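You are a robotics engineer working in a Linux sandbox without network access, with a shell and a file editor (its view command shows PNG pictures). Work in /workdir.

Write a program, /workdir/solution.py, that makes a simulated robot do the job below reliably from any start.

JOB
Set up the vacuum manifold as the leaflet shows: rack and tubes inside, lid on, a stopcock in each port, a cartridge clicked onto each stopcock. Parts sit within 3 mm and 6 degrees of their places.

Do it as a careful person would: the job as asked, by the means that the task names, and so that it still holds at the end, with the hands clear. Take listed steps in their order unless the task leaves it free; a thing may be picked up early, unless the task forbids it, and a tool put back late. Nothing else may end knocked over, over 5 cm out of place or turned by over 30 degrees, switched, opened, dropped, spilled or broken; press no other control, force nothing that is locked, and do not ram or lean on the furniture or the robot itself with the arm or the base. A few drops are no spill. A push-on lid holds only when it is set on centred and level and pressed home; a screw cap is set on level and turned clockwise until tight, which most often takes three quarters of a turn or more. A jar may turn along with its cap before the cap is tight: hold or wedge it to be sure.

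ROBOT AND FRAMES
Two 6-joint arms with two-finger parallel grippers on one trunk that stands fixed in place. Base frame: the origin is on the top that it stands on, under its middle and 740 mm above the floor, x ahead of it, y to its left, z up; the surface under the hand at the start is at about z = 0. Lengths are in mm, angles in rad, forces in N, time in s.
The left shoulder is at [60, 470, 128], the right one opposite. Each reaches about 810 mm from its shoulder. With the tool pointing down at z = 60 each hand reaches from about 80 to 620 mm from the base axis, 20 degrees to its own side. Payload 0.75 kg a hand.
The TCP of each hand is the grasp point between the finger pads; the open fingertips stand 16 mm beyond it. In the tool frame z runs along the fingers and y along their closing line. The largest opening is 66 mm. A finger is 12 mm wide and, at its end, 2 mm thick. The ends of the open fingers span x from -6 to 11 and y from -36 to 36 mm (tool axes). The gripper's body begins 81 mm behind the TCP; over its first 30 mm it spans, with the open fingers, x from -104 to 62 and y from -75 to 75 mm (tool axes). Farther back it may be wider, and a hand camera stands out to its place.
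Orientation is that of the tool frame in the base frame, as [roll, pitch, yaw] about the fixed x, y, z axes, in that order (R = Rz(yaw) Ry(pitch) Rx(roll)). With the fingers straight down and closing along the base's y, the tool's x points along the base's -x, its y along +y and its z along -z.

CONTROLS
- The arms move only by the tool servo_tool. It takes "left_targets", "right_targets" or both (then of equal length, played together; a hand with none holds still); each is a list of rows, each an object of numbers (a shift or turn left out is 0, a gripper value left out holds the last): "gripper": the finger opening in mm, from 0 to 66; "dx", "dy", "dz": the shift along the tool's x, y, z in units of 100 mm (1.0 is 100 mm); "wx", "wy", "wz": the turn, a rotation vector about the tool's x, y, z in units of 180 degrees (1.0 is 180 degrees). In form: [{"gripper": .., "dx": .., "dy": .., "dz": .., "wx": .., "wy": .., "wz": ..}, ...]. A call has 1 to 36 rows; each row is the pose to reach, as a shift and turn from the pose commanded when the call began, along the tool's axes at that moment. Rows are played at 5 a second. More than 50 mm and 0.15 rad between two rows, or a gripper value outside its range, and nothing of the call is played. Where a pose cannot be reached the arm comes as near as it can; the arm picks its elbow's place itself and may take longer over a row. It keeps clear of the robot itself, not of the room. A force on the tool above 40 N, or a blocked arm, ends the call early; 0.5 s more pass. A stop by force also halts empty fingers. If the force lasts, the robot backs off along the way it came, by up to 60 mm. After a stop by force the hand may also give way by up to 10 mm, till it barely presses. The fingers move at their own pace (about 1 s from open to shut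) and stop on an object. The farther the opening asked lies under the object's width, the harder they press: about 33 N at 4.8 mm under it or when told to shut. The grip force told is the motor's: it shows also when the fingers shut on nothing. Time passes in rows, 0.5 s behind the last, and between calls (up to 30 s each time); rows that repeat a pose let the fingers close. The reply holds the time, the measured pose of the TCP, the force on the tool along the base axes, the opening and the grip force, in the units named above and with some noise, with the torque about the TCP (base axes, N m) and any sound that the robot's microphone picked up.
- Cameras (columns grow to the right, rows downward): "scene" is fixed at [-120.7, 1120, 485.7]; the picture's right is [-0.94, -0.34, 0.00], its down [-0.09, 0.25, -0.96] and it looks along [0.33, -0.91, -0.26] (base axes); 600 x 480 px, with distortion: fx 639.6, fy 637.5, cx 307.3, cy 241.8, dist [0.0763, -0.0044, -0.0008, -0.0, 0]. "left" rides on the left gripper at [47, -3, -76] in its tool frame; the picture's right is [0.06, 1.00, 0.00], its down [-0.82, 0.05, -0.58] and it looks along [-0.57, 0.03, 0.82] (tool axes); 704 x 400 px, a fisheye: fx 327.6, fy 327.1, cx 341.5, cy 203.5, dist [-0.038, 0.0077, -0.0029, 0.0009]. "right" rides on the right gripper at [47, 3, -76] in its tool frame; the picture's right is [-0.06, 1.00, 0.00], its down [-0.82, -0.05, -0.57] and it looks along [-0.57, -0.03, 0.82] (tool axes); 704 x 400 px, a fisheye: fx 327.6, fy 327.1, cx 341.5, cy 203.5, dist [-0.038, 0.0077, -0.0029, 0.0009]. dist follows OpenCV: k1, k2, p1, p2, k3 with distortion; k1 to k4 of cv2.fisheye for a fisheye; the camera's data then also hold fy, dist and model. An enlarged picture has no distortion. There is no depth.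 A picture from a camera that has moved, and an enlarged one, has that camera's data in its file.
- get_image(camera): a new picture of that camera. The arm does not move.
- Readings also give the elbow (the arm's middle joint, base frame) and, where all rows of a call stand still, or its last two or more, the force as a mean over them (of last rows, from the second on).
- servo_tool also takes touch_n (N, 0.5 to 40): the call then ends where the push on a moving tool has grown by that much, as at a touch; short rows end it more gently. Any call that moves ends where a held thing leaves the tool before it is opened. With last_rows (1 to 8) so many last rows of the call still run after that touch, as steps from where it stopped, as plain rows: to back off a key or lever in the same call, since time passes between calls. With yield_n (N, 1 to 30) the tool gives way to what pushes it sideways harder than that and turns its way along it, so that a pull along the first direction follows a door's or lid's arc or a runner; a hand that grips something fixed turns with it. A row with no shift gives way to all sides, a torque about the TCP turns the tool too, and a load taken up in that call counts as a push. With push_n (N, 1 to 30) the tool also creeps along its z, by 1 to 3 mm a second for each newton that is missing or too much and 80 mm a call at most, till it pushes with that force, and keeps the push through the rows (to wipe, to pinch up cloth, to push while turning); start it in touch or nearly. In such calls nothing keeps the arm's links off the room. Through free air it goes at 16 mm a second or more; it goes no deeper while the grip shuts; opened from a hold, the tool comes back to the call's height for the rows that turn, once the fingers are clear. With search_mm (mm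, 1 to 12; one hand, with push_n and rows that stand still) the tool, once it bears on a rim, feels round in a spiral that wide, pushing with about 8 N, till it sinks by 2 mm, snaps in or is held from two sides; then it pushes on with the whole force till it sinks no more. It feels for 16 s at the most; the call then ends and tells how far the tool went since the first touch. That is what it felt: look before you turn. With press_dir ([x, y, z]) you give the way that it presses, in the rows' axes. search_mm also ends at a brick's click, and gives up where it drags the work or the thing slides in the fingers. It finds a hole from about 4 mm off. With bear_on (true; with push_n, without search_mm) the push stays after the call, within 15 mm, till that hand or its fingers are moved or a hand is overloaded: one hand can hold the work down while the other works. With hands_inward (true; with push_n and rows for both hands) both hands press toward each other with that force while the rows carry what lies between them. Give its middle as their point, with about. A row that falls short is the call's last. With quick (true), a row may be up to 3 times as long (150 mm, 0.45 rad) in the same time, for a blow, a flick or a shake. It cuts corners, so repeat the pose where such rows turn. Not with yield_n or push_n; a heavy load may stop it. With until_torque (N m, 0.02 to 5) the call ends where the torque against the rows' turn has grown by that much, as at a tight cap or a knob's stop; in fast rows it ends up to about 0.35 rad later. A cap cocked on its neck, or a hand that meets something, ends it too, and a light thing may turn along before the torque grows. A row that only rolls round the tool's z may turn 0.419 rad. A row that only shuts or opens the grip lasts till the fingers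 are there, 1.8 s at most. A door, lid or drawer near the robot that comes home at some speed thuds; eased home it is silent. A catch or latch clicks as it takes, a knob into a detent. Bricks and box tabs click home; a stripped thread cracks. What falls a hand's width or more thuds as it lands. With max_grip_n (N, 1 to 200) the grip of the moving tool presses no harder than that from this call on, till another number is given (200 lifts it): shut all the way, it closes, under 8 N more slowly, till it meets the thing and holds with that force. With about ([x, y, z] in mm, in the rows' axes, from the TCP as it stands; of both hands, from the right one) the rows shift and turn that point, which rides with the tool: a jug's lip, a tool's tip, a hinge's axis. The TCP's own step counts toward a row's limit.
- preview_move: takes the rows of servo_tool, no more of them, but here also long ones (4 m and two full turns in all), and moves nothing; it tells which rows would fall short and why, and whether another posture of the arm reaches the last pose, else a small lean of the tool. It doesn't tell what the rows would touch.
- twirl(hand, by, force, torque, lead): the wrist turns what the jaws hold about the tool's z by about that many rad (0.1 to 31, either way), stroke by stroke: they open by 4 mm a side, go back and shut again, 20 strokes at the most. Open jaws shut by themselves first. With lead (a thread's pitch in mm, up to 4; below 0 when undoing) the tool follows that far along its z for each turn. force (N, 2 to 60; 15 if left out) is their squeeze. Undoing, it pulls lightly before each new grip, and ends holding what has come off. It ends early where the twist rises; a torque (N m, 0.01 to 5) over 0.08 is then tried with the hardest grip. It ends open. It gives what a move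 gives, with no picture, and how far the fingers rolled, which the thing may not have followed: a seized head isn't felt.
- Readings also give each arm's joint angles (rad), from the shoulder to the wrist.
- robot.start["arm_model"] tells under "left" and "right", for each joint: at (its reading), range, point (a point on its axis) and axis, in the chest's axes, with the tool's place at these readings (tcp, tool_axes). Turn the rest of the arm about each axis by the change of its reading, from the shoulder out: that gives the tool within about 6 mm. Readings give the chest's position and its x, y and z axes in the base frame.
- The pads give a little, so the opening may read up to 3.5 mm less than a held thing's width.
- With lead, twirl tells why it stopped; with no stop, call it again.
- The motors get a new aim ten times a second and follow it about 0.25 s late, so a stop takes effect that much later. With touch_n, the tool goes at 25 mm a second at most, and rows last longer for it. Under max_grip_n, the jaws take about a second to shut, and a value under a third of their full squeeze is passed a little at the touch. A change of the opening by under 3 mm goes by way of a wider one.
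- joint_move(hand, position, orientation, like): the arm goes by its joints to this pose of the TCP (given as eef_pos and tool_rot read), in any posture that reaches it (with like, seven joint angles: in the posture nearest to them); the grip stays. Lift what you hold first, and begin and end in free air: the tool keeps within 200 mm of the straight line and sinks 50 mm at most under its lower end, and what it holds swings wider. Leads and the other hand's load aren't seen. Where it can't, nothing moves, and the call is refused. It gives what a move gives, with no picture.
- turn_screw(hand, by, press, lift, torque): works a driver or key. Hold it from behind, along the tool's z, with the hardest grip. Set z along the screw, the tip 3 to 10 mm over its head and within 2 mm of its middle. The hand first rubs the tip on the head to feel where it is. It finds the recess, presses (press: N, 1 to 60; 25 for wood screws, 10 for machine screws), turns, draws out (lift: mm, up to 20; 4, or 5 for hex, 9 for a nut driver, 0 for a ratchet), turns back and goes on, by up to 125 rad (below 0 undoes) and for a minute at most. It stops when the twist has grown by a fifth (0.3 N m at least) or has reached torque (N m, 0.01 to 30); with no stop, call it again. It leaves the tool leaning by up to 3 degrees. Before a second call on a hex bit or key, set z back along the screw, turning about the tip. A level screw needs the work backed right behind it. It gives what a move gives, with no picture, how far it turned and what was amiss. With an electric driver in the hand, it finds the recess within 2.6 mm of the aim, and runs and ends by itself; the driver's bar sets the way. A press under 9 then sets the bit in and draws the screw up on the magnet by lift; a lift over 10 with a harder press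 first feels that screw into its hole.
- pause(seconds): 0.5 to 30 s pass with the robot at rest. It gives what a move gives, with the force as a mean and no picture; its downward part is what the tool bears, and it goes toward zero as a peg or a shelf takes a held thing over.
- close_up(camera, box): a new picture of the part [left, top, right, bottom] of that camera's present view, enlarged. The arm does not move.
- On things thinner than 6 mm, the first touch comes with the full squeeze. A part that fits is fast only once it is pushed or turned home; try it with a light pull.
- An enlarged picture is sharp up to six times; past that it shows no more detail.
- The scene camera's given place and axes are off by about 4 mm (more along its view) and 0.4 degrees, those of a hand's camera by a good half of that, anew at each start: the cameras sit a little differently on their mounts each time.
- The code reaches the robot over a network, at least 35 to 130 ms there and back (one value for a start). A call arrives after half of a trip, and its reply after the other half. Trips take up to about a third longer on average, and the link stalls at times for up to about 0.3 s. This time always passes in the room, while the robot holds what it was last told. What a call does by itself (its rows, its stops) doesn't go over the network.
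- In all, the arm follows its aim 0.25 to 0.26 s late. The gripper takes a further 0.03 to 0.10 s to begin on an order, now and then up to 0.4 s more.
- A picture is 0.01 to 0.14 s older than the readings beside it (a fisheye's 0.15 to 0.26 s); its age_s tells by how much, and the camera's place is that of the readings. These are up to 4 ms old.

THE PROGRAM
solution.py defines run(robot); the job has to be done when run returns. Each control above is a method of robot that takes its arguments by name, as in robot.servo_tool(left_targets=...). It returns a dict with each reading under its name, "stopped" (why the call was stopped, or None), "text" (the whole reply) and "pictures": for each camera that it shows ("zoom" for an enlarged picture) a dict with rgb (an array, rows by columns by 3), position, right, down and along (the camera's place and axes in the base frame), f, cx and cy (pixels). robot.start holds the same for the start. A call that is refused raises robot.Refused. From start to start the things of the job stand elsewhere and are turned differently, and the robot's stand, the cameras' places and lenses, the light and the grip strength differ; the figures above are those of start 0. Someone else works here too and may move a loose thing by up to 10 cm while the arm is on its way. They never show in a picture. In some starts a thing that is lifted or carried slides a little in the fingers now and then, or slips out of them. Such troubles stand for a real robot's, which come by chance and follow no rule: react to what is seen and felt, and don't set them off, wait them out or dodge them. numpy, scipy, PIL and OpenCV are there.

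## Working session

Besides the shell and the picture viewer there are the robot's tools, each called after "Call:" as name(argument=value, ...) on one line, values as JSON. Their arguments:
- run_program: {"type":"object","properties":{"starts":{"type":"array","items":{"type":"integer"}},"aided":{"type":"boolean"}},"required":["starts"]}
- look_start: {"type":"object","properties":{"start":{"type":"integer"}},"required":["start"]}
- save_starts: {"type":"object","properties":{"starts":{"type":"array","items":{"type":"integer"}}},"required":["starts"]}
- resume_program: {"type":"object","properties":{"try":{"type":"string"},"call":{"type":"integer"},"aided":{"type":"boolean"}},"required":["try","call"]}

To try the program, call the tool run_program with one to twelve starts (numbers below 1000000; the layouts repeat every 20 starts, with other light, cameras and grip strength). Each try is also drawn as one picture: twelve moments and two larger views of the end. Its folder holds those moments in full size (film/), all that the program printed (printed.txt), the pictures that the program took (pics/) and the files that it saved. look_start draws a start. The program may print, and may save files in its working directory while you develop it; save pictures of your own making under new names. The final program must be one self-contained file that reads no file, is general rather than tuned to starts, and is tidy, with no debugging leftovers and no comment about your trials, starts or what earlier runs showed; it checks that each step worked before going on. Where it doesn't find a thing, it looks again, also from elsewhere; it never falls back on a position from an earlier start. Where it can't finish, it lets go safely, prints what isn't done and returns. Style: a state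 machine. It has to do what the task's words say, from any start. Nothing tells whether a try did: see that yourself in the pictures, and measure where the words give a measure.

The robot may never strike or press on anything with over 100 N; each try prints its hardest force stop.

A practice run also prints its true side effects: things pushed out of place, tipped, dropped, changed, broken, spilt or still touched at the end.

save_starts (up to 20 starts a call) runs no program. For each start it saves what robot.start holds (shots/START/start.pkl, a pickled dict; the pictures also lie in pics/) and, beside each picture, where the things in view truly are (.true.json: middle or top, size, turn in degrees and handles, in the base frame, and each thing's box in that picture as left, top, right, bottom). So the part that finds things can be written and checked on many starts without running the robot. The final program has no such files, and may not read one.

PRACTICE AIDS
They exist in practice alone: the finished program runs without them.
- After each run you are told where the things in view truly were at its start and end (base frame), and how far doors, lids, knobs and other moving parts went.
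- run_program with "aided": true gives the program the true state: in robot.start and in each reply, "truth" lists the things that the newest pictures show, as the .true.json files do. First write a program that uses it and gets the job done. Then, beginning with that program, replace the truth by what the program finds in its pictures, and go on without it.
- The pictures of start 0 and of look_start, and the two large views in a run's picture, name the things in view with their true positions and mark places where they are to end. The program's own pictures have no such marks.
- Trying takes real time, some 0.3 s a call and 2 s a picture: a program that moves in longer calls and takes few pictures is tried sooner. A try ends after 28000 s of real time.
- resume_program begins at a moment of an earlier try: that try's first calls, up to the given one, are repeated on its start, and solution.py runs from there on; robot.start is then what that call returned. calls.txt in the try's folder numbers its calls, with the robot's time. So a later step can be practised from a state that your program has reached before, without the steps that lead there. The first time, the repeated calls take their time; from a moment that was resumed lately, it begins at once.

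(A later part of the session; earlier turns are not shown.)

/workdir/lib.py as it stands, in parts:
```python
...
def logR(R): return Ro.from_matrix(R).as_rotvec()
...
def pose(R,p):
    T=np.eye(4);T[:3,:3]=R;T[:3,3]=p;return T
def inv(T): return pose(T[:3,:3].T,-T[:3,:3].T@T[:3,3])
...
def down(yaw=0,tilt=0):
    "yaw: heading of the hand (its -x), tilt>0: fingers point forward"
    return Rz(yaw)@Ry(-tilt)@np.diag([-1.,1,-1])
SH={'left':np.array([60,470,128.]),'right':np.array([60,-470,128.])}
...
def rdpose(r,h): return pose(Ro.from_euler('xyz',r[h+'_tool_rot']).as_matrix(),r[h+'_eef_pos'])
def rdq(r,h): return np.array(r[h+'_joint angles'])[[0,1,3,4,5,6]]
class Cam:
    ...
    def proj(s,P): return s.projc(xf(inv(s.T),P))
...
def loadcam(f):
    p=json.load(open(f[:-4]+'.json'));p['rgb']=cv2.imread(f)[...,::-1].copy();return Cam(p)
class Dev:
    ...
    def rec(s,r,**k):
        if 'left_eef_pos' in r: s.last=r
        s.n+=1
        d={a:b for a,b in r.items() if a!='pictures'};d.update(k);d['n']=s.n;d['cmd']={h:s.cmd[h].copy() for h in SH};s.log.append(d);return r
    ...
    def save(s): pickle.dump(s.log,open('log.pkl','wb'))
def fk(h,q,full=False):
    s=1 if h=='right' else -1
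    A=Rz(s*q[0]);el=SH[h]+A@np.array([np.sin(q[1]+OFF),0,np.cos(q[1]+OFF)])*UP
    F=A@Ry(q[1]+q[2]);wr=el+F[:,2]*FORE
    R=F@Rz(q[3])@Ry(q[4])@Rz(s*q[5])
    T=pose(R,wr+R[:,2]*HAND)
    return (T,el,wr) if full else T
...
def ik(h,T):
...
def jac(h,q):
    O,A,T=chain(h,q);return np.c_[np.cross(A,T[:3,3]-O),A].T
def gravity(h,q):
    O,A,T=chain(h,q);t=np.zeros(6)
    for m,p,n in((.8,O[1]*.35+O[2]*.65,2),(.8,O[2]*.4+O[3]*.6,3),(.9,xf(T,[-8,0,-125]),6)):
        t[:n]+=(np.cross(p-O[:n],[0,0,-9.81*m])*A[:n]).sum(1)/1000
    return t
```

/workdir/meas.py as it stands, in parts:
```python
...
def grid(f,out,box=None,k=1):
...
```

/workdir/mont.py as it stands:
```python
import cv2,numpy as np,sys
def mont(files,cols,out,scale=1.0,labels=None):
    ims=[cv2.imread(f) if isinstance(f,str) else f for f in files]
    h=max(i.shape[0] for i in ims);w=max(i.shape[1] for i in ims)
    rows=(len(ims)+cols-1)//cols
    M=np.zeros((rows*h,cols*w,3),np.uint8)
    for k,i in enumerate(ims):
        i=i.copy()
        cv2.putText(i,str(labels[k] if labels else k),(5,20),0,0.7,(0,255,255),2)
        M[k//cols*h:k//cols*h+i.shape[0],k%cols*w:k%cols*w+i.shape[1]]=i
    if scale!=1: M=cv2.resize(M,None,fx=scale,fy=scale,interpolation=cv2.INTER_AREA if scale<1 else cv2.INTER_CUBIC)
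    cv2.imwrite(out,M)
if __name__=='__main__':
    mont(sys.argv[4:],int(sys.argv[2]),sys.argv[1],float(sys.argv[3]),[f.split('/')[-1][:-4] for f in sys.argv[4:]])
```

View /workdir/v/a.png

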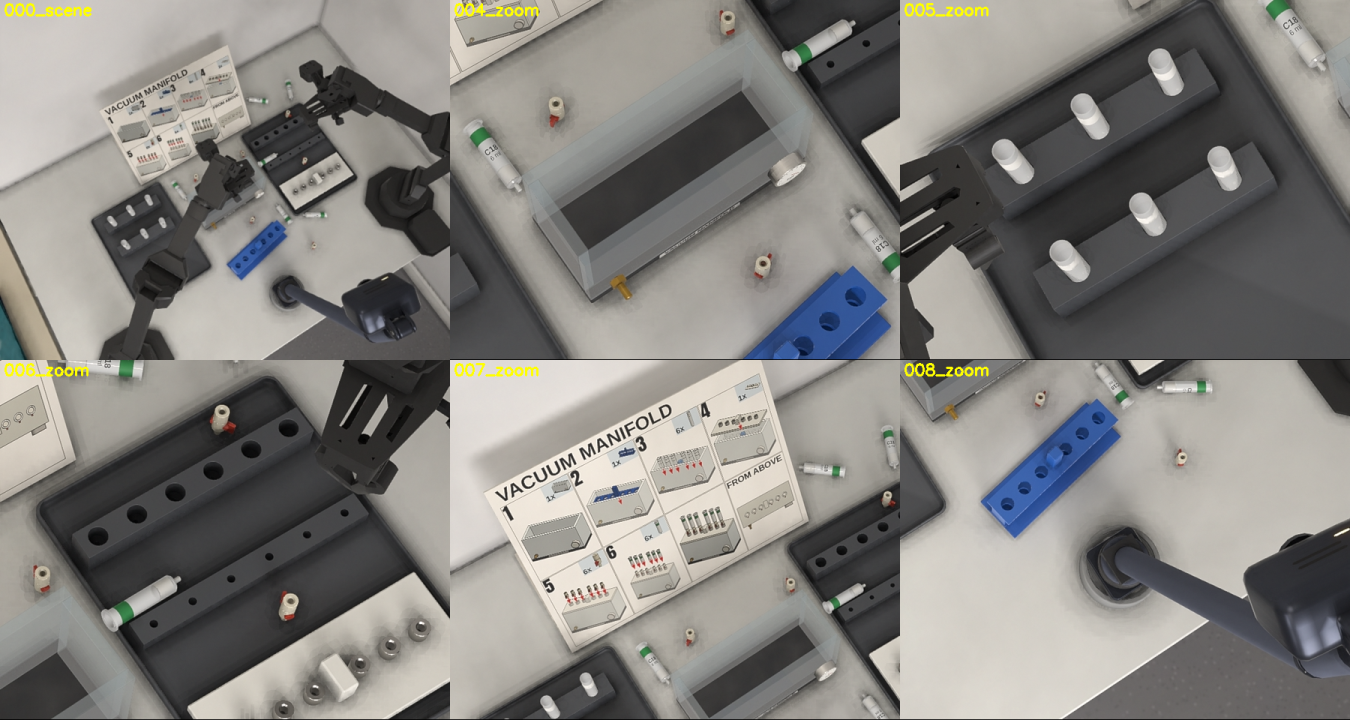

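```bash
cd /workdir && cat > an5.py <<'E'
from lib import *
import glob
for f in sorted(glob.glob('runs/*/log.pkl')):
    L=pickle.load(open(f,'rb'))
    for h in SH:
        rows=[]
        pq=None
        for l in L:
            if l.get('hand')!=h or l['stopped']: continue
            q=ik(h,rdpose(l,h));qc=ik(h,l['cmd'][h])
            if q is None or qc is None: continue
            J=jac(h,q);F=l.get(h+'_mean force',l[h+'_contact_force'])
            w=np.r_[np.array(F)/1000,l[h+'_ft_torque']]
            rows.append(np.r_[q,qc-q,J.T@w,gravity(h,q),q-(pq if pq is not None else q)]);pq=q
        if len(rows)<8: continue
        R=np.array(rows);o=[]
        for j in range(6):
            e,t,g,dq=R[:,6+j],R[:,12+j],R[:,18+j],R[:,24+j]
            A=np.c_[e,g,np.ones(len(e))] if j else np.c_[e,np.ones(len(e))]
            c=np.linalg.lstsq(A,t,rcond=None)[0];m=abs(dq)>.02
            A2=np.c_[np.sign(dq),g,np.ones(len(e))][m];c2=np.linalg.lstsq(A2,e[m],rcond=None)[0] if m.sum()>4 else np.zeros(3)
            o.append('k%.0f(%.2f) d%.1f g%.1f b%.1f s%.1f'%(c[0],np.std(A@c-t),c2[0]*1e3,c2[1]*1e3,c2[2]*1e3,1e3*np.std(A2@c2-e[m])))
        print(f.split('/')[1],h,len(R),' | '.join(o))
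E
python3 an5.py; sed -n 1,12p runs/007_start1/calls.txt | cut -c1-300
```

```text
004_start2 right 66 k-8(0.21) d3.8 g0.0 b2.7 s3.1 | k5(0.27) d9.3 g-3.0 b11.7 s3.5 | k-74(0.46) d6.7 g-52.7 b215.0 s7.7 | k-9(0.11) d0.0 g0.0 b0.0 s0.0 | k-31(0.43) d0.5 g-23.7 b-4.0 s7.3 | k-6(0.02) d3.1 g1125.4 b1.5 s4.6
005_start1 right 21 k0(0.14) d-165.1 g0.0 b108.2 s345.0 | k0(0.22) d73.9 g-103.5 b284.3 s169.6 | k-1(0.63) d29.9 g7.0 b55.3 s130.5 | k-0(0.10) d22.8 g1294.1 b-60.5 s187.3 | k1(0.31) d11.8 g226.3 b-13.3 s115.4 | k-0(0.03) d343.5 g90716.3 b-88.7 s618.1
005_start10 right 21 k0(0.11) d-164.8 g0.0 b112.9 s345.9 | k0(0.19) d72.2 g-101.7 b275.7 s169.1 | k-1(0.57) d29.5 g-0.0 b83.1 s127.8 | k0(0.09) d23.1 g1294.3 b-59.3 s187.1 | k1(0.30) d10.9 g246.4 b-16.3 s118.8 | k-0(0.03) d371.1 g88138.1 b-117.0 s631.4
005_start13 right 21 k0(0.11) d-160.0 g0.0 b105.7 s354.9 | k0(0.20) d73.0 g-102.0 b277.7 s169.4 | k-1(0.61) d32.1 g12.8 b34.6 s129.5 | k-0(0.08) d23.8 g1310.8 b-59.7 s187.4 | k1(0.31) d10.8 g220.7 b-12.5 s119.0 | k-0(0.02) d312.4 g89307.3 b-107.9 s614.3
005_start2 right 21 k0(0.12) d-164.2 g0.0 b107.1 s343.6 | k0(0.19) d72.9 g-102.3 b277.5 s169.2 | k-1(0.63) d28.2 g-8.4 b120.5 s129.1 | k0(0.07) d22.2 g1287.1 b-60.5 s186.9 | k1(0.32) d10.3 g244.9 b-16.2 s116.9 | k-0(0.03) d364.8 g86817.9 b-146.3 s617.9
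005_start22 right 21 k0(0.11) d-162.2 g0.0 b105.3 s342.0 | k0(0.20) d73.3 g-103.4 b279.6 s169.2 | k-1(0.60) d27.0 g-19.3 b165.6 s130.2 | k-0(0.10) d22.9 g1293.7 b-59.5 s186.9 | k1(0.29) d9.7 g244.3 b-13.3 s117.8 | k-0(0.03) d341.7 g92472.5 b-56.5 s608.3
005_start33 right 21 k0(0.11) d-163.3 g0.0 b101.6 s356.8 | k0(0.22) d72.0 g-100.1 b272.8 s169.2 | k-1(0.60) d33.3 g66.9 b-182.8 s128.4 | k-0(0.10) d23.5 g1305.7 b-61.3 s188.0 | k1(0.30) d12.3 g200.3 b-17.1 s122.0 | k-0(0.02) d329.5 g83225.8 b-194.7 s615.4
006_start13 left 9 k-6(0.16) d4.0 g0.0 b9.0 s3.2 | k-43(0.75) d8.3 g-3.0 b24.0 s6.5 | k-101(0.56) d7.8 g-2.7 b-0.6 s6.2 | k-7(0.11) d-0.5 g34.7 b4.8 s9.1 | k28(0.32) d3.7 g-18.6 b8.2 s6.7 | k-6(0.03) d5.3 g-13901.8 b17.2 s7.8
006_start13 right 11 k-15(0.07) d6.4 g0.0 b-1.5 s4.2 | k-12(0.34) d0.0 g0.0 b0.0 s6.6 | k-31(0.58) d-0.6 g-9.2 b31.3 s7.1 | k1(0.04) d0.0 g0.0 b0.0 s43.5 | k3(0.33) d2.7 g9.0 b4.9 s4.6 | k-1(0.03) d-9.0 g-10725.2 b-17.1 s29.0
1 2.6 s servo_tool
2 4.0 s servo_tool
3 4.1 s close_up
4 4.2 s close_up
5 4.4 s close_up
6 4.5 s close_up
7 4.6 s close_up
8 4.7 s close_up
9 8.3 s servo_tool
10 8.4 s get_image
11 8.5 s close_up
12 10.9 s servo_tool
```

```bash
cd /workdir && cat > solution.py <<'E'
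import sys; sys.path.insert(0,'/workdir')
from lib import *
def run(robot):
    d=Dev(robot)
    t=time.time()
    try: go(d)
    finally: d.save(); print('real',time.time()-t)
def both(d,Ts,hold=1,**k):
    kw={};n=1
    for h in SH:
        D=inv(d.cmd[h])@Ts[h];n=max(n,int(max(np.linalg.norm(D[:3,3])/35,np.linalg.norm(logR(D[:3,:3]))/0.12))+1)
    ts=list(np.arange(1,n+1)/n)+[1]*hold
    for h in SH:
        D=inv(d.cmd[h])@Ts[h];w=logR(D[:3,:3])
        kw[h+'_targets']=[dict(zip(('dx','dy','dz','wx','wy','wz'),map(float,np.r_[D[:3,3]*t/100,w*t/np.pi]))) for t in ts]
        d.cmd[h]=Ts[h].copy()
    r=d.r.servo_tool(**kw)
    if r['stopped']: print('STOP',r['stopped'])
    d.rec(r,hand='both',**k)
def go(d):
    for h,s in (('left',1),('right',-1)):
        T=pose(down(0),[330,s*400,250])
        r=d.r.joint_move(hand=h,position=T[:3,3].tolist(),orientation=Ro.from_matrix(T[:3,:3]).as_euler('xyz').tolist());d.cmd[h]=T;d.rec(r)
        print(r['text'][:400])
    for k,(p,yaw,tilt) in enumerate([([330,400,250],0,0),([250,400,200],-.3,0),([450,300,180],-.3,0.2),([400,200,260],-.8,0.9),([300,170,200],-.3,0),([480,200,220],-1.2,.5),([560,400,200],0,0.1),([350,250,330],-0.2,0.8)]):
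        Ts={'left':pose(down(yaw,tilt),p),'right':pose(down(-yaw,tilt),np.array(p)*[1,-1,1])}
        Q={h:ik(h,Ts[h]) for h in SH}
        if any(q is None for q in Q.values()): print('no ik',k);continue
        both(d,Ts,k=k,a=None)
        seq=[.04,.02,0,-.01,-.02,-.04,-.02,0,0.004,0.004] if k else [.04,.03,.025,.02,.015,.01,.005,0,-.005,-.01,-.02,-.04,-.035,-.03,-.025,-.02,-.015,-.01,-.005,0,.002,.004,.006,.008,.008,.008]
        sg=np.array([1,1,-1,1,1,1]) if k%2 else np.array([1,1,1,1,-1,1])
        for a in seq: both(d,{h:fk(h,Q[h]+a*sg) for h in SH},k=k,a=a,sg=sg)
    d.rec(d.r.pause(seconds=5),hand='both',k=k,a=a,sg=sg)
E
```

```text
(no output)
```

Call:
run_program(starts=[1,21,2])

```text
start 1: the program ran to its end; ended at 124 s after 107 calls; force stops 0; side effects: none; picture: runs/008_start1/film.png
truly, at the start (base frame, mm): vacuum tank middle [334.0, -5.0, 61.0], turned -87.0 degrees; collection rack middle [155.0, 2.0, 48.0], turned -78.0 degrees; collection tube middle [363.0, 332.0, 49.0], turned -89.0 degrees; collection tube middle [364.0, 270.0, 49.0], turned -89.0 degrees; collection tube middle [365.0, 208.0, 49.0], turned -89.0 degrees; collection tube middle [448.0, 333.0, 49.0], turned -89.0 degrees; collection tube middle [449.0, 271.0, 49.0], turned -89.0 degrees; collection tube middle [450.0, 209.0, 49.0], turned -89.0 degrees; manifold lid middle [245.0, -280.0, 24.0], turned -90.0 degrees; stopcock middle [451.0, 46.0, 19.0], turned -142.0 degrees; stopcock middle [76.0, -149.0, 19.0], turned 59.0 degrees; stopcock middle [447.0, -127.0, 19.0], turned 83.0 degrees; stopcock middle [241.0, -36.0, 19.0], turned 27.0 degrees; stopcock middle [321.0, -284.0, 23.0], turned 68.0 degrees; stopcock middle [485.0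, -334.0, 23.0], turned -62.0 degrees; extraction cartridge middle [446.0, 109.0, 9.0], turned -85.0 degrees
truly, at the end (base frame, mm): vacuum tank middle [334.0, -5.0, 61.0], turned -87.0 degrees; collection rack middle [155.0, 2.0, 48.0], turned -78.0 degrees; collection tube middle [363.0, 332.0, 49.0], turned -89.0 degrees; collection tube middle [364.0, 270.0, 49.0], turned -89.0 degrees; collection tube middle [365.0, 208.0, 49.0], turned -89.0 degrees; collection tube middle [448.0, 333.0, 49.0], turned -89.0 degrees; collection tube middle [449.0, 271.0, 49.0], turned -89.0 degrees; collection tube middle [450.0, 209.0, 49.0], turned -89.0 degrees; manifold lid middle [245.0, -280.0, 24.0], turned -90.0 degrees; stopcock middle [451.0, 46.0, 19.0], turned -142.0 degrees; stopcock middle [76.0, -149.0, 19.0], turned 59.0 degrees; stopcock middle [447.0, -127.0, 19.0], turned 83.0 degrees; stopcock middle [241.0, -36.0, 19.0], turned 27.0 degrees; stopcock middle [321.0, -284.0, 23.0], turned 68.0 degrees; stopcock middle [485.0, -334.0, 23.0], turned -62.0 degrees; extraction cartridge middle [446.0, 109.0, 9.0], turned -85.0 degrees
time_s: 2.3
left_eef_pos: [331.1, 399.1, 245.4]
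left_tool_rot: [3.135, -0.019, 3.138]
left_contact_force: [2.4, -1.0, 1.5]
left_ft_torque: [0.0, 0.04, 0.02]
left_finger_gap: 65.9
left_grip_force: 0.1
left_joint angles: [0.257, -0.246, 0.0, 1.778, -0.002, 1.63, 0.253]
left_elbow: [45.6, 472.7, 433.5]
right_eef_pos: [308.5, -283.0, 322.5]
right_tool_rot: [-3.131, -0.013, 3.141]
right_contact_force: 
time_s: 3.5
left_eef_pos: [330.8, 399.2, 244.9]
left_tool_rot: [3.135, -0.019, 3.138]
left_contact_force: [2.4, -0.7, 0.3]
left_ft_torque: [0.03, 0.02, 0.04]
left_finger_gap: 65.9
left_grip_force: 0.1
left_joint angles: [0.257, -0.246, 0.0, 1.78, -0.002, 1.63, 0.251]
left_elbow: [44.0, 475.0, 434.0]
right_eef_pos: [331.5, -398.3, 245.3]
right_tool_rot: [-3.136, -0.017, 3.14]
right_contact_force: [
real 148.57785034179688

start 21: the program ran to its end; ended at 120 s after 107 calls; force stops 0; side effects: none; picture: runs/008_start21/film.png
truly, at the start (base frame, mm): vacuum tank middle [334.0, -5.0, 61.0], turned -87.0 degrees; collection rack middle [155.0, 2.0, 48.0], turned -78.0 degrees; collection tube middle [363.0, 332.0, 49.0], turned -89.0 degrees; collection tube middle [364.0, 270.0, 49.0], turned -89.0 degrees; collection tube middle [365.0, 208.0, 49.0], turned -89.0 degrees; collection tube middle [448.0, 333.0, 49.0], turned -89.0 degrees; collection tube middle [449.0, 271.0, 49.0], turned -89.0 degrees; collection tube middle [450.0, 209.0, 49.0], turned -89.0 degrees; manifold lid middle [245.0, -280.0, 24.0], turned -90.0 degrees; stopcock middle [451.0, 46.0, 19.0], turned -142.0 degrees; stopcock middle [76.0, -149.0, 19.0], turned 59.0 degrees; stopcock middle [447.0, -127.0, 19.0], turned 83.0 degrees; stopcock middle [241.0, -36.0, 19.0], turned 27.0 degrees; stopcock middle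 [321.0, -284.0, 23.0], turned 68.0 degrees; stopcock middle [485.0, -334.0, 23.0], turned -63.0 degrees; extraction cartridge middle [446.0, 109.0, 9.0], turned -85.0 degrees
truly, at the end (base frame, mm): vacuum tank middle [334.0, -5.0, 61.0], turned -87.0 degrees; collection rack middle [155.0, 2.0, 48.0], turned -78.0 degrees; collection tube middle [363.0, 332.0, 49.0], turned -89.0 degrees; collection tube middle [364.0, 270.0, 49.0], turned -89.0 degrees; collection tube middle [365.0, 208.0, 49.0], turned -89.0 degrees; collection tube middle [448.0, 333.0, 49.0], turned -89.0 degrees; collection tube middle [449.0, 271.0, 49.0], turned -89.0 degrees; collection tube middle [450.0, 209.0, 49.0], turned -89.0 degrees; manifold lid middle [245.0, -280.0, 24.0], turned -90.0 degrees; stopcock middle [451.0, 46.0, 19.0], turned -142.0 degrees; stopcock middle [76.0, -149.0, 19.0], turned 59.0 degrees; stopcock middle [447.0, -127.0, 19.0], turned 83.0 degrees; stopcock middle [241.0, -36.0, 19.0], turned 27.0 degrees; stopcock middle [321.0, -284.0, 23.0], turned 68.0 degrees; stopcock middle [485.0, -334.0, 23.0], turned -63.0 degrees; extraction cartridge middle [446.0, 109.0, 9.0], turned -85.0 degrees
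time_s: 2.3
left_eef_pos: [331.1, 399.2, 245.3]
left_tool_rot: [3.135, -0.017, -3.14]
left_contact_force: [3.0, -0.8, 1.1]
left_ft_torque: [0.01, 0.04, 0.04]
left_finger_gap: 65.7
left_grip_force: 0.0
left_joint angles: [0.257, -0.246, 0.0, 1.778, -0.003, 1.63, 0.258]
left_elbow: [44.0, 474.9, 431.1]
right_eef_pos: [338.4, -245.5, 255.1]
right_tool_rot: [-3.129, -0.014, -3.14]
right_contact_force:
time_s: 3.6
left_eef_pos: [331.0, 399.2, 244.9]
left_tool_rot: [3.135, -0.017, -3.14]
left_contact_force: [2.1, -1.8, 0.6]
left_ft_torque: [0.05, 0.05, 0.04]
left_finger_gap: 65.7
left_grip_force: 0.1
left_joint angles: [0.257, -0.248, 0.0, 1.78, -0.002, 1.628, 0.257]
left_elbow: [44.0, 474.9, 431.1]
right_eef_pos: [331.4, -398.5, 245.1]
right_tool_rot: [-3.138, -0.018, 3.141]
right_contact_force:
real 139.26637148857117

start 2: the program ran to its end; ended at 125 s after 107 calls; force stops 0; side effects: none; picture: runs/008_start2/film.png
truly, at the start (base frame, mm): vacuum tank middle [190.0, -66.0, 61.0], turned -174.0 degrees; collection rack middle [250.0, 270.0, 52.0], turned -90.0 degrees; collection tube middle [365.0, 332.0, 49.0], turned -90.0 degrees; collection tube middle [365.0, 270.0, 49.0], turned -90.0 degrees; collection tube middle [365.0, 208.0, 49.0], turned -90.0 degrees; collection tube middle [450.0, 332.0, 49.0], turned -90.0 degrees; collection tube middle [450.0, 270.0, 49.0], turned -90.0 degrees; collection tube middle [450.0, 208.0, 49.0], turned -90.0 degrees; manifold lid middle [245.0, -280.0, 24.0], turned -90.0 degrees; stopcock middle [482.0, -42.0, 19.0], turned 29.0 degrees; stopcock middle [420.0, -30.0, 19.0], turned 145.0 degrees; stopcock middle [138.0, -303.0, 5.0], turned -85.0 degrees; stopcock middle [131.0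, -284.0, 19.0], turned 72.0 degrees; stopcock middle [332.0, -249.0, 23.0], turned -17.0 degrees; stopcock middle [447.0, -467.0, 19.0], turned 56.0 degrees; extraction cartridge middle [416.0, 39.0, 9.0], turned -5.0 degrees
truly, at the end (base frame, mm): vacuum tank middle [190.0, -66.0, 61.0], turned -174.0 degrees; collection rack middle [250.0, 270.0, 52.0], turned -90.0 degrees; collection tube middle [365.0, 332.0, 49.0], turned -90.0 degrees; collection tube middle [365.0, 270.0, 49.0], turned -90.0 degrees; collection tube middle [365.0, 208.0, 49.0], turned -90.0 degrees; collection tube middle [450.0, 332.0, 49.0], turned -90.0 degrees; collection tube middle [450.0, 270.0, 49.0], turned -90.0 degrees; collection tube middle [450.0, 208.0, 49.0], turned -90.0 degrees; manifold lid middle [245.0, -280.0, 24.0], turned -90.0 degrees; stopcock middle [482.0, -42.0, 19.0], turned 29.0 degrees; stopcock middle [420.0, -30.0, 19.0], turned 145.0 degrees; stopcock middle [138.0, -303.0, 5.0], turned -85.0 degrees; stopcock middle [131.0, -284.0, 19.0], turned 72.0 degrees; stopcock middle [332.0, -249.0, 23.0], turned -17.0 degrees; stopcock middle [447.0, -467.0, 19.0], turned 56.0 degrees; extraction cartridge middle [416.0, 39.0, 9.0], turned -5.0 degrees
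time_s: 1.2
left_eef_pos: [329.8, 401.5, 249.1]
left_tool_rot: [3.138, -0.005, 3.138]
left_contact_force: [0.1, -0.3, 1.1]
left_ft_torque: [-0.01, -0.01, -0.02]
left_finger_gap: 66.3
left_grip_force: 0.0
left_joint angles: [0.25, -0.26, 0.0, 1.778, -0.002, 1.63, 0.246]
left_elbow: [43.0, 477.4, 432.1]
right_eef_pos: [291.8, -299.2, 331.7]
right_tool_rot: [-3.133, -0.016, -3.138]
right_contact_forc
time_s: 2.4
left_eef_pos: [329.7, 401.2, 248.1]
left_tool_rot: [3.138, -0.007, 3.14]
left_contact_force: [1.2, 0.0, 0.5]
left_ft_torque: [-0.01, 0.04, -0.04]
left_finger_gap: 66.3
left_grip_force: 0.1
left_joint angles: [0.251, -0.26, 0.0, 1.782, -0.002, 1.628, 0.248]
left_elbow: [43.0, 477.4, 432.1]
right_eef_pos: [331.1, -398.7, 245.6]
right_tool_rot: [-3.138, -0.023, 3.142]
right_contact_force:
real 145.32898139953613
```

```bash
cd /workdir && cat > an5.py <<'E'
from lib import *
L=pickle.load(open('runs/008_start1/log.pkl','rb'))
h='right'
for l in L:
    if l.get('k') in(0,3) :
        q=ik(h,rdpose(l,h));qc=ik(h,l['cmd'][h]);J=jac(h,q);F=l.get(h+'_mean force',l[h+'_contact_force'])
        w=np.r_[np.array(F)/1000,l[h+'_ft_torque']]
        print(l['k'],l['a'],np.round((qc-q)*1e3,1),np.round((rdq(l,h)-q)*1e3,0),np.round(J.T@w,2),l['time_s'])
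for l in L[-2:]: print(l['right_eef_pos'],l['left_eef_pos'],l['time_s'])
E
python3 an5.py
```

```text
0 None [ -4.  -16.4  -1.4  -0.1  -0.8  -2.4] [ 0.  0. -2. -2.  1.  1.] [ 0.01 -0.   -0.87 -0.01 -0.49  0.01] 4.5
0 0.04 [ 3.2 -1.9 -4.9  5.   0.8  6.6] [-0.  1. -2.  2.  2. -1.] [ 0.11 -0.29 -0.48  0.06 -0.09 -0.05] 5.5
0 0.03 [ -3.9 -12.1 -15.1   0.7   5.3  -0.5] [ 0.  1. -2.  1.  2. -0.] [ 0.07  0.28 -0.18  0.19 -0.35  0.09] 6.5
0 0.025 [ -1.1 -16.9 -20.   -3.7  -0.6   2.2] [-1.  1. -2.  1.  1. -0.] [ 0.21  0.44  0.23  0.15 -0.19 -0.01] 7.5
0 0.02 [ -3.9 -15.6 -19.7  -2.    1.2  -0.7] [ 0.  0. -1.  1.  2. -0.] [-0.11  0.33  0.37 -0.06 -0.05  0.03] 8.6
0 0.015 [ -0.8 -16.2 -17.   -3.8   0.5   2.3] [-0.  2. -3.  0.  3.  1.] [ 0.26  0.28  0.17  0.21 -0.07  0.03] 9.6
0 0.01 [ -1.2 -17.3 -20.3  -5.6   3.1   2. ] [ 0.  2. -3.  0.  1.  0.] [ 0.34  0.52  0.57  0.27 -0.06  0.01] 10.6
0 0.005 [ -2.5 -11.6 -22.9  -4.6   4.8   0.8] [ 1.  2. -3. -1.  2. -1.] [-0.03  0.57  0.22  0.03 -0.27  0.02] 11.6
0 0 [ -4.  -16.2 -20.9   3.9   2.   -0.1] [-1.  1. -1.  1. -1. -3.] [ 0.15  0.44  0.55  0.12 -0.01  0.01] 12.6
0 -0.005 [ -5.  -17.7 -20.2  -0.4  -0.3   1. ] [-1.  2. -2.  2.  1. -2.] [ 0.13  0.34  0.39  0.1  -0.02 -0.01] 13.6
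0 -0.01 [ -2.9 -15.  -21.2  -1.9   2.5  -2.9] [-1.  3. -3. -1.  2. -1.] [-0.03  0.7   0.65 -0.   -0.1   0.04] 14.6
0 -0.02 [  1.5 -17.8 -17.5  -7.5   0.    2.8] [-0.  2. -1. -2.  0.  1.] [ 0.13  0.38  0.43  0.13 -0.05  0.04] 15.6
0 -0.04 [ -2.  -13.3 -18.1  -1.8  -1.4   2.1] [-1.  2. -1.  1.  2. -1.] [ 0.05  0.31  0.3   0.08 -0.   -0.  ] 16.6
0 -0.035 [  3.8  -7.3 -13.1   2.   -3.2   6.6] [ 0.  3. -3.  0.  1. -1.] [-0.16  0.37  0.58 -0.14  0.18 -0.03] 17.6
0 -0.03 [ 3.5 -3.7 -6.7  1.8 -4.1  6.9] [-0.  1. -2.  1.  0.  1.] [ 0.    0.05  0.5   0.01  0.34 -0.01] 18.6
0 -0.025 [ 3.2 -2.7 -2.1  2.3 -2.9  5. ] [-1.  1. -2. -1.  1. -1.] [-0.06 -0.08 -0.19 -0.1  -0.02 -0.04] 19.6
0 -0.02 [ 1.7  0.3 -2.2  4.5 -0.2  1.9] [-0.  2. -2.  1.  2. -2.] [ 0.01 -0.27 -0.49 -0.03 -0.09 -0.02] 20.6
0 -0.015 [ 3.2 -3.  -3.1  0.1 -0.2  0.6] [-2.  1. -3.  1.  1. -2.] [ 0.03 -0.03 -0.13  0.01 -0.07 -0.05] 21.6
0 -0.01 [ 0.4 -1.8 -3.3  4.9  2.7 -2.3] [-0.  1. -2.  1.  1. -2.] [-0.15 -0.22 -0.51 -0.12 -0.11 -0.05] 22.6
0 -0.005 [ 3.4 -3.7 -1.2  0.4 -1.5  0.1] [-1.  2. -2.  2.  2. -3.] [ 0.14  0.07 -0.12  0.1  -0.13 -0.04] 23.6
0 0 [-1.2  0.3 -6.   5.4  4.2 -2.5] [ 0.  1. -3.  0.  2. -1.] [-0.16 -0.2  -0.42 -0.12 -0.1  -0.03] 24.6
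0 0.002 [ 1.1 -6.  -3.2 -0.5 -0.5 -0.6] [ 0.  2. -2.  1.  1. -1.] [ 0.01 -0.5  -0.24  0.05  0.19 -0.  ] 25.6
0 0.004 [ 2.3 -3.8 -3.8  1.5 -0.2  0.6] [-0.  2. -4.  1.  1. -0.] [-0.09 -0.12 -0.35 -0.04 -0.12 -0.02] 26.6
0 0.006 [ 0.4 -2.4 -1.5  3.7 -0.8 -1.3] [-1.  1. -1.  1.  0. -1.] [-0.37 -0.14 -0.57 -0.2  -0.22  0.01] 27.6
0 0.008 [ 2.6 -1.6 -2.4  1.9  3.3  0.7] [-1.  0. -2.  1.  2. -1.] [-0.2  -0.24 -0.51 -0.15 -0.13 -0.01] 28.6
0 0.008 [ 2.1 -1.3 -3.4  1.9  3.9  0.3] [-2.  1. -1.  1.  2. -1.] [-0.03 -0.27 -0.34 -0.04  0.01 -0.04] 29.6
0 0.008 [ 2.4 -2.2 -2.8  1.4  2.4  0.5] [-1. -0. -1.  0.  1. -1.] [-0.06 -0.21 -0.24 -0.09  0.04 -0.02] 30.6
3 None [  2.5 -15.8  -2.9  15.7  -8.1 -19.5] [-2.  0. -1.  3.  1. -5.] [ 0.07  0.09 -0.74  0.1  -0.37  0.04] 57.0
3 0.04 [  0.7  -2.  -19.   14.   -5.3  -7.3] [ 1.  0. -2. -2. -1.  1.] [ 0.17  0.08  0.91 -0.09  0.46 -0.07] 58.0
3 0.02 [ -5.5 -19.1  -2.5   1.9  -7.5  -8.7] [ 0.  2.  0. -1. -0. -1.] [ 0.21 -0.15 -1.2   0.21 -0.56  0.06] 59.0
3 0 [ -1.6 -17.6  -5.7  -2.9  -3.    3.5] [-1.  3. -2.  1.  1. -3.] [-0.04  0.06 -1.    0.05 -0.53 -0.02] 60.0
3 -0.01 [ -2.5 -20.9   0.7  -1.   -8.2  -3.8] [-2.  2. -3.  4.  3. -6.] [-0.18  0.37 -0.59  0.03 -0.43  0.02] 61.0
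3 -0.02 [ -1.2 -19.9  -2.2  -4.6  -8.6   2.7] [ 1.  0. -2. -2. -0.  1.] [-0.07  0.41 -0.76  0.07 -0.46  0.04] 62.0
3 -0.04 [  0.9 -18.7  -4.9 -12.4  -7.1  14.5] [ 1.  1. -1. -2.  0.  0.] [ 0.18 -0.15 -1.    0.07 -0.44 -0.03] 63.0
3 -0.02 [  5.9  -0.5 -23.8  -3.2  -5.6   6.2] [ 1.  1. -2. -1. -0.  0.] [ 0.03  0.64  1.29 -0.03  0.51  0.05] 64.0
3 0 [  2.   -0.3 -24.7   0.   -1.6   2.3] [-0.  2. -2. -1.  1.  1.] [ 0.2   0.21  0.59 -0.    0.31 -0.01] 65.1
3 0.004 [  4.7  -1.4 -25.7  -3.3   2.1   7. ] [ 1.  2. -3. -6.  0.  5.] [ 0.18  0.51  1.   -0.1   0.43 -0.07] 66.1
3 0.004 [  3.2  -1.4 -24.7   2.8   2.3   0.6] [-0.  2. -2.  0.  1. -1.] [-0.04  0.46  1.22 -0.15  0.56 -0.04] 67.1
[349.4, -249.7, 320.3] [348.6, 252.2, 322.0] 118.7
[349.7, -249.3, 321.4] [348.8, 251.8, 322.9] 124.2
```

```bash
cd /workdir && cat > an5.py <<'E'
from lib import *
for s in (1,21):
  L=pickle.load(open(f'runs/008_start{s}/log.pkl','rb'))
  print(s)
  for l in L:
    if l.get('k') in(0,) :
      o=[]
      for h in SH:
        D=inv(l['cmd'][h])@rdpose(l,h)
        o+=[np.round(D[:3,3],1),np.round(logR(D[:3,:3])*1e3,0)]
      print(l['a'],*o)
E
python3 an5.py; python3 -c "
import json;print(json.load(open('/workdir/runs/007_start1/pics/011_left.json')))"
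```

```text
1
None [-0.7 -0.7  5.1] [-7. 21.  4.] [-1.2  1.5  5. ] [ 5. 18. -2.]
0.04 [0.1 1.  0.2] [-1.  2.  4.] [-0.  -2.1  2. ] [ 6.  4. -3.]
0.03 [ 0.5 -0.5  6. ] [-5. 17.  5.] [0.8 0.5 7.9] [ 7. 21. -3.]
0.025 [1.8 0.9 8.4] [-13.  30.   5.] [ 2.3  0.1 10.6] [ 7. 37. -2.]
0.02 [1.8 0.5 9.5] [-12.  33.   0.] [ 2.2  0.7 10.2] [ 7. 33. -3.]
0.015 [2.1 0.3 9.5] [-8. 32. -0.] [1.5 0.5 9.6] [ 5. 33. -3.]
0.01 [2.  0.1 9.9] [-14.  35.  -0.] [ 1.6  1.  10.8] [ 4. 35. -3.]
0.005 [2.3 0.1 9.7] [-9. 32. -3.] [ 2.4  1.  10. ] [ 3. 30. -3.]
0 [ 1.5 -0.7 10.3] [-15.  35.  -3.] [ 1.7 -0.1 10.7] [13. 33. -4.]
-0.005 [ 1.1 -1.1  9.6] [-10.  32.  -4.] [ 2.1  1.  10.9] [ 9. 37. -6.]
-0.01 [ 1.2 -1.3  9.6] [-16.  35.  -4.] [ 1.9  0.9 10.5] [ 6. 33. -0.]
-0.02 [ 1.  -0.3  9.8] [-8. 31. -4.] [ 1.3  1.  10.1] [ 1. 36. -2.]
-0.04 [ 1.4 -0.4 10.4] [-14.  33.   1.] [2.  0.9 9. ] [ 5. 32. -6.]
-0.035 [0.7 0.  7.5] [-7. 24.  1.] [ 1.7 -1.7  5.9] [ 7. 23. -3.]
-0.03 [0.6 0.6 4.3] [-2. 16.  1.] [ 1.2 -1.5  3. ] [ 5. 14. -4.]
-0.025 [0.2 0.5 2. ] [-0.  7.  5.] [ 0.3 -1.4  1.4] [ 4.  7. -2.]
-0.02 [-0.5 -0.3  1.5] [-3.  3. -3.] [ 0.2 -1.4  0.6] [5. 1. 0.]
-0.015 [-0.2  0.   0.7] [ 2.  6. -3.] [ 0.  -0.9  1.8] [2. 6. 2.]
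-0.01 [0.3 0.4 1.4] [ 0.  4. -1.] [-0.4 -1.   1.5] [5. 1. 3.]
-0.005 [-0.3  1.   2.3] [-2.  7. -1.] [-0.2 -1.   1.4] [2. 6. 3.]
0 [0.2 1.1 1.8] [-5.  5. -1.] [ 0.1 -0.8  1.7] [6. 0. 2.]
0.002 [0.4 1.2 0.9] [-3.  6. -0.] [-0.1 -0.2  2.6] [ 2. 10.  2.]
0.004 [0.3 1.3 1.3] [ 0.  2. -0.] [ 0.  -1.   2.2] [3. 7. 2.]
0.006 [0.4 1.5 1.5] [ 1.  7. -0.] [-0.1 -0.9  1.1] [5. 4. 2.]
0.008 [0.5 1.6 0.8] [3. 6. 0.] [-0.7 -1.   1.2] [2. 0. 2.]
0.008 [0.5 1.8 1.1] [3. 6. 0.] [-0.6 -0.9  1.4] [2. 0. 2.]
0.008 [0.5 1.8 1.2] [3. 6. 0.] [-0.5 -0.9  1.5] [2. 2. 2.]
21
None [-0.9 -0.7  5.2] [-8. 19. -2.] [-1.1  1.4  5.1] [ 5. 20.  1.]
0.04 [ 1.2  1.8 -0.2] [0. 4. 4.] [-0.3 -1.6  0.4] [ 4.  6. -1.]
0.03 [2.1 0.4 5.6] [-12.  21.   5.] [0.9 1.6 6.2] [ 5. 24. -0.]
0.025 [ 1.7 -0.1  8.4] [-10.  27.  -2.] [1.5 1.1 9. ] [12. 34. -3.]
0.02 [ 2.7 -0.6  8.9] [-9. 28. -2.] [ 1.5  1.4 10.4] [11. 38. -3.]
0.015 [ 1.6 -0.4  8.9] [-13.  30.  -2.] [ 1.8  2.  10.2] [ 9. 35. -3.]
0.01 [ 1.4 -0.1  9.6] [-10.  32.  -3.] [ 2.4  0.5 10.2] [ 6. 41. -3.]
0.005 [ 0.6 -0.7  9.3] [-9. 32. -3.] [ 2.   1.  10.3] [ 4. 36. -5.]
0 [ 1.3 -0.5  9.8] [-16.  33.  -3.] [1.6 1.5 9.8] [ 9. 40. -4.]
-0.005 [ 1.4 -0.1 10.2] [-13.  35.  -4.] [1.6 0.6 9.8] [ 7. 34. -5.]
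-0.01 [ 1.7 -0.7  9.4] [-9. 33.  3.] [2.5 1.1 9.5] [ 5. 32. -5.]
-0.02 [ 2.3 -0.5 10.8] [-11.  29.   2.] [ 2.1  1.3 10.6] [ 6. 33. -6.]
-0.04 [ 2.8 -0.8  9.6] [-7. 31. -2.] [1.5 0.2 9. ] [ 8. 32.  1.]
-0.035 [3.3 0.7 6.4] [-5. 25. -1.] [ 1.4 -1.3  6. ] [12. 21.  2.]
-0.03 [2.1 1.3 4.1] [-1. 18.  0.] [ 0.2 -1.5  3.1] [3. 8. 4.]
-0.025 [1.3 2.1 3. ] [ 2. 15. -1.] [ 0.5 -1.7  1.9] [3. 7. 1.]
-0.02 [0.9 1.3 1.6] [-1. 13.  2.] [-0.  -0.5  0.9] [-1.  3. -3.]
-0.015 [-0.2  0.5 -0.1] [5. 4. 2.] [-0.5 -1.5  1.7] [3. 4. 0.]
-0.01 [0.2 0.1 1.2] [2. 9. 3.] [-0.  -1.7  1.4] [1. 1. 1.]
-0.005 [-0.2  0.8  0.5] [-0.  2.  5.] [-0.7 -0.7  2.7] [1. 4. 3.]
0 [0.1 1.1 0. ] [ 4.  6. -2.] [-0.6 -1.2  2.1] [-0.  3.  4.]
0.002 [0.4 1.3 0.3] [-3.  4. -1.] [-0.1 -1.1  2.2] [1. 1. 4.]
0.004 [-0.3  0.8  1.6] [-2.  9. -1.] [-0.4 -0.7  2. ] [ 2. -2.  4.]
0.006 [0.4 1.  1.2] [-1.  8. -1.] [-1.  -1.4  1.7] [ 4. -4.  4.]
0.008 [0.2 1.1 0.5] [ 3.  6. -1.] [-0.4 -0.5  2.9] [6. 6. 4.]
0.008 [0.2 1.  0.6] [ 1.  6. -1.] [-0.4 -0.4  3.1] [4. 6. 4.]
0.008 [0.4 1.2 0.6] [ 1.  6. -1.] [-0.3 -0.4  3.2] [6. 6. 4.]
{'position': [312.8, 369.7, 202.5], 'right': [0.9947, 0.0988, -0.0311], 'down': [0.0624, -0.3311, 0.9415], 'along': [0.0827, -0.9384, -0.3354], 'f': 327.6, 'cx': 341.5, 'cy': 203.5, 'fy': 327.1, 'dist': [-0.038, 0.0077, -0.0029, 0.0009], 'model': 'fisheye', 'age_s': 0.218}
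```

```bash
cd /workdir && cat > an6.py <<'E'
from lib import *
from mont import mont
ims=[]
S=[1,2,4,5,6,7,8,10,12,14,16,19]
for s in S:
    c=loadcam(f'shots/{s}/pics/000_scene.png')
    k=.4;Y,X=np.meshgrid(np.arange(480*k,-660*k,-1)/k,np.arange(800*k,-80*k,-1)/k)
    u=c.proj(np.stack([X,Y,0*X],-1)).astype(np.float32)
    im=cv2.remap(c.rgb[...,::-1].copy(),u[...,0],u[...,1],cv2.INTER_CUBIC)
    for x in range(0,800,100):
        for y in range(-600,500,100): cv2.circle(im,(int((480-y)*k),int((800-x)*k)),2 if x%500 and y else 3,(0,0,255) if x%500==0 or y==0 else (0,255,255),-1)
    ims.append(im)
mont(ims,3,'v/a.png',1,S)
E
python3 an6.py
```

```text
(no output)
```

View /workdir/v/a.png

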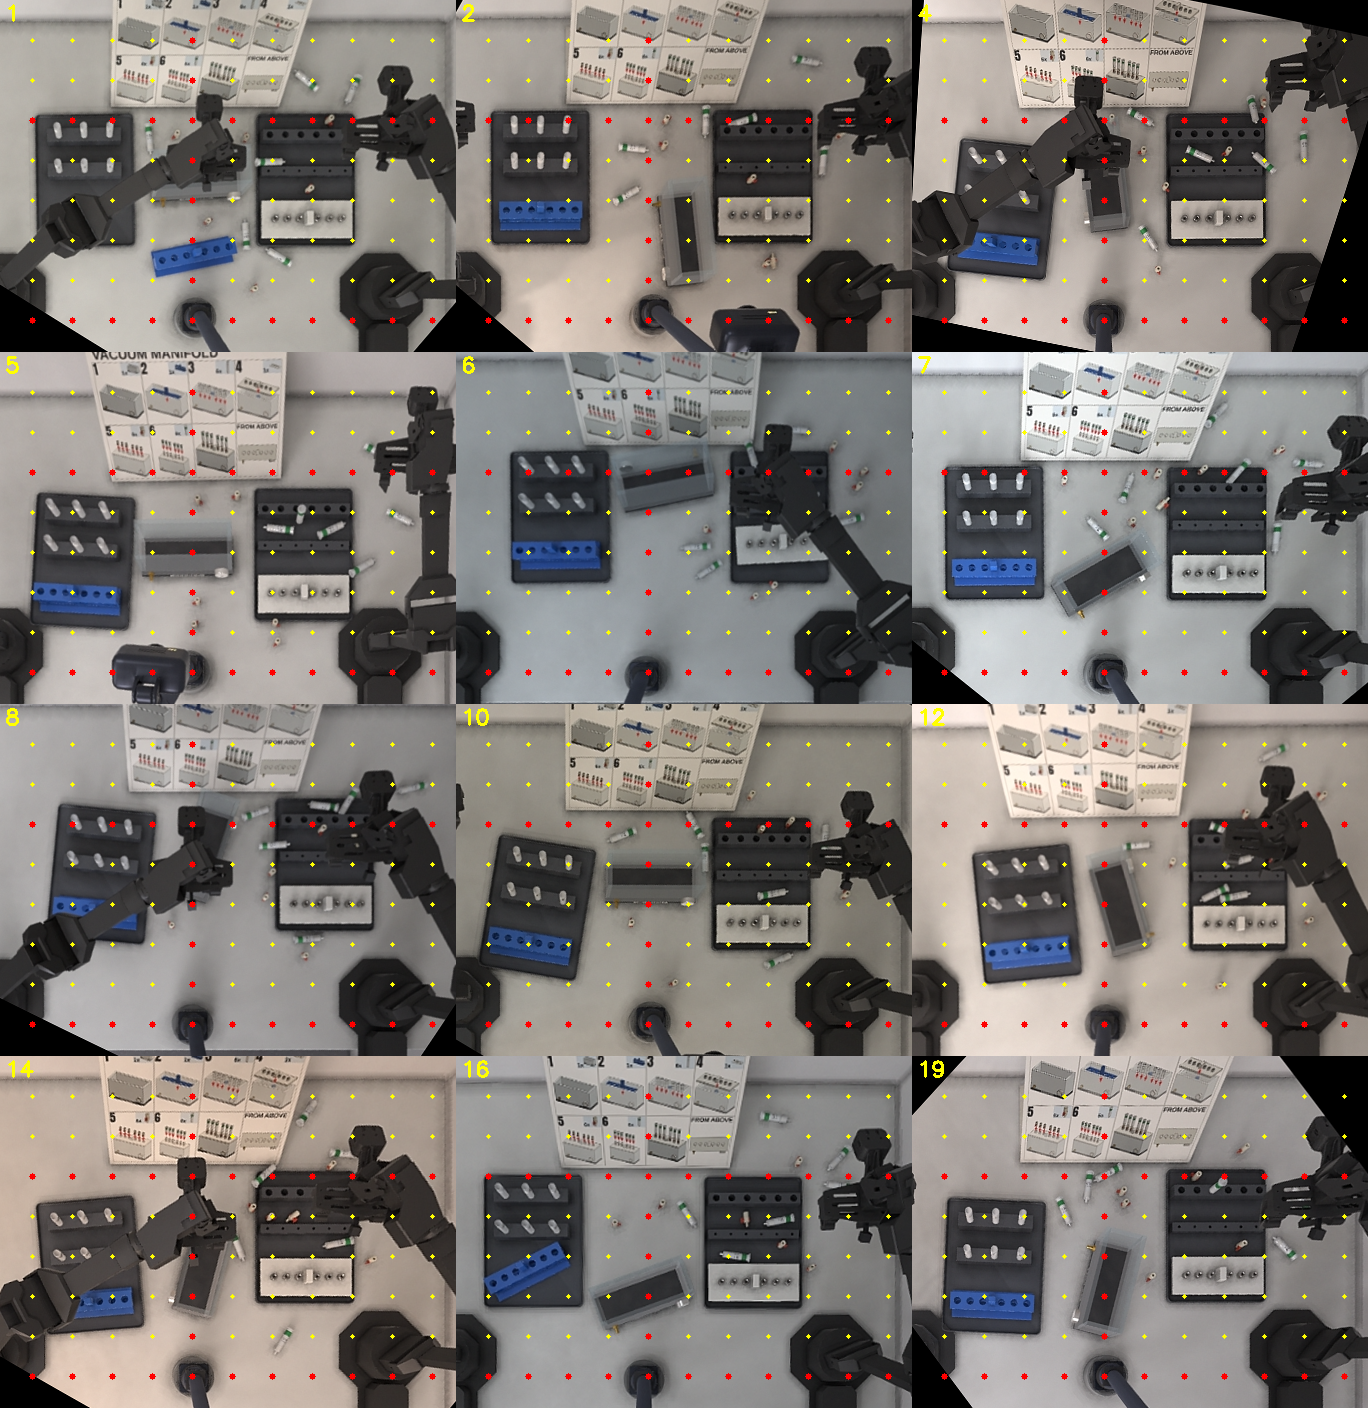

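```bash
cd /workdir && python3 -c "
from meas import *
from mont import mont
grid('runs/006_start13/pics/033_zoom.png','v/b.png',[250,140,520,600],2)
grid('runs/006_start13/pics/037_zoom.png','v/c.png',[110,200,650,420],1.6)
a=cv2.imread('v/b.png');b=cv2.imread('v/c.png')
M=np.zeros((a.shape[0],a.shape[1]+b.shape[1],3),np.uint8);M[:,:a.shape[1]]=a;M[:b.shape[0],a.shape[1]:]=b
c=cv2.imread('runs/006_start13/pics/033_zoom.png')[560:704,400:600];c=cv2.resize(c,None,fx=3,fy=3,interpolation=cv2.INTER_CUBIC);M[400:400+c.shape[0],a.shape[1]:a.shape[1]+c.shape[1]]=c
cv2.imwrite('v/a.png',M)
for n in (33,37): print(json.load(open(f'runs/006_start13/pics/0{n}_zoom.json')))
"
```

```text
{'position': [220.4, -296.2, 78.1], 'right': [-0.672, 0.74, 0.028], 'down': [0.2619, 0.2021, 0.9437], 'along': [0.6927, 0.6415, -0.3297], 'f': 1631.2, 'cx': 266.2, 'cy': 448.8, 'age_s': 0.181}
{'position': [510.4, -298.0, 134.4], 'right': [0.0522, 0.9987, -0.0059], 'down': [0.8176, -0.0392, 0.5745], 'along': [0.5734, -0.0349, -0.8185], 'f': 714.3, 'cx': 377.4, 'cy': 639.6, 'age_s': 0.171}
```

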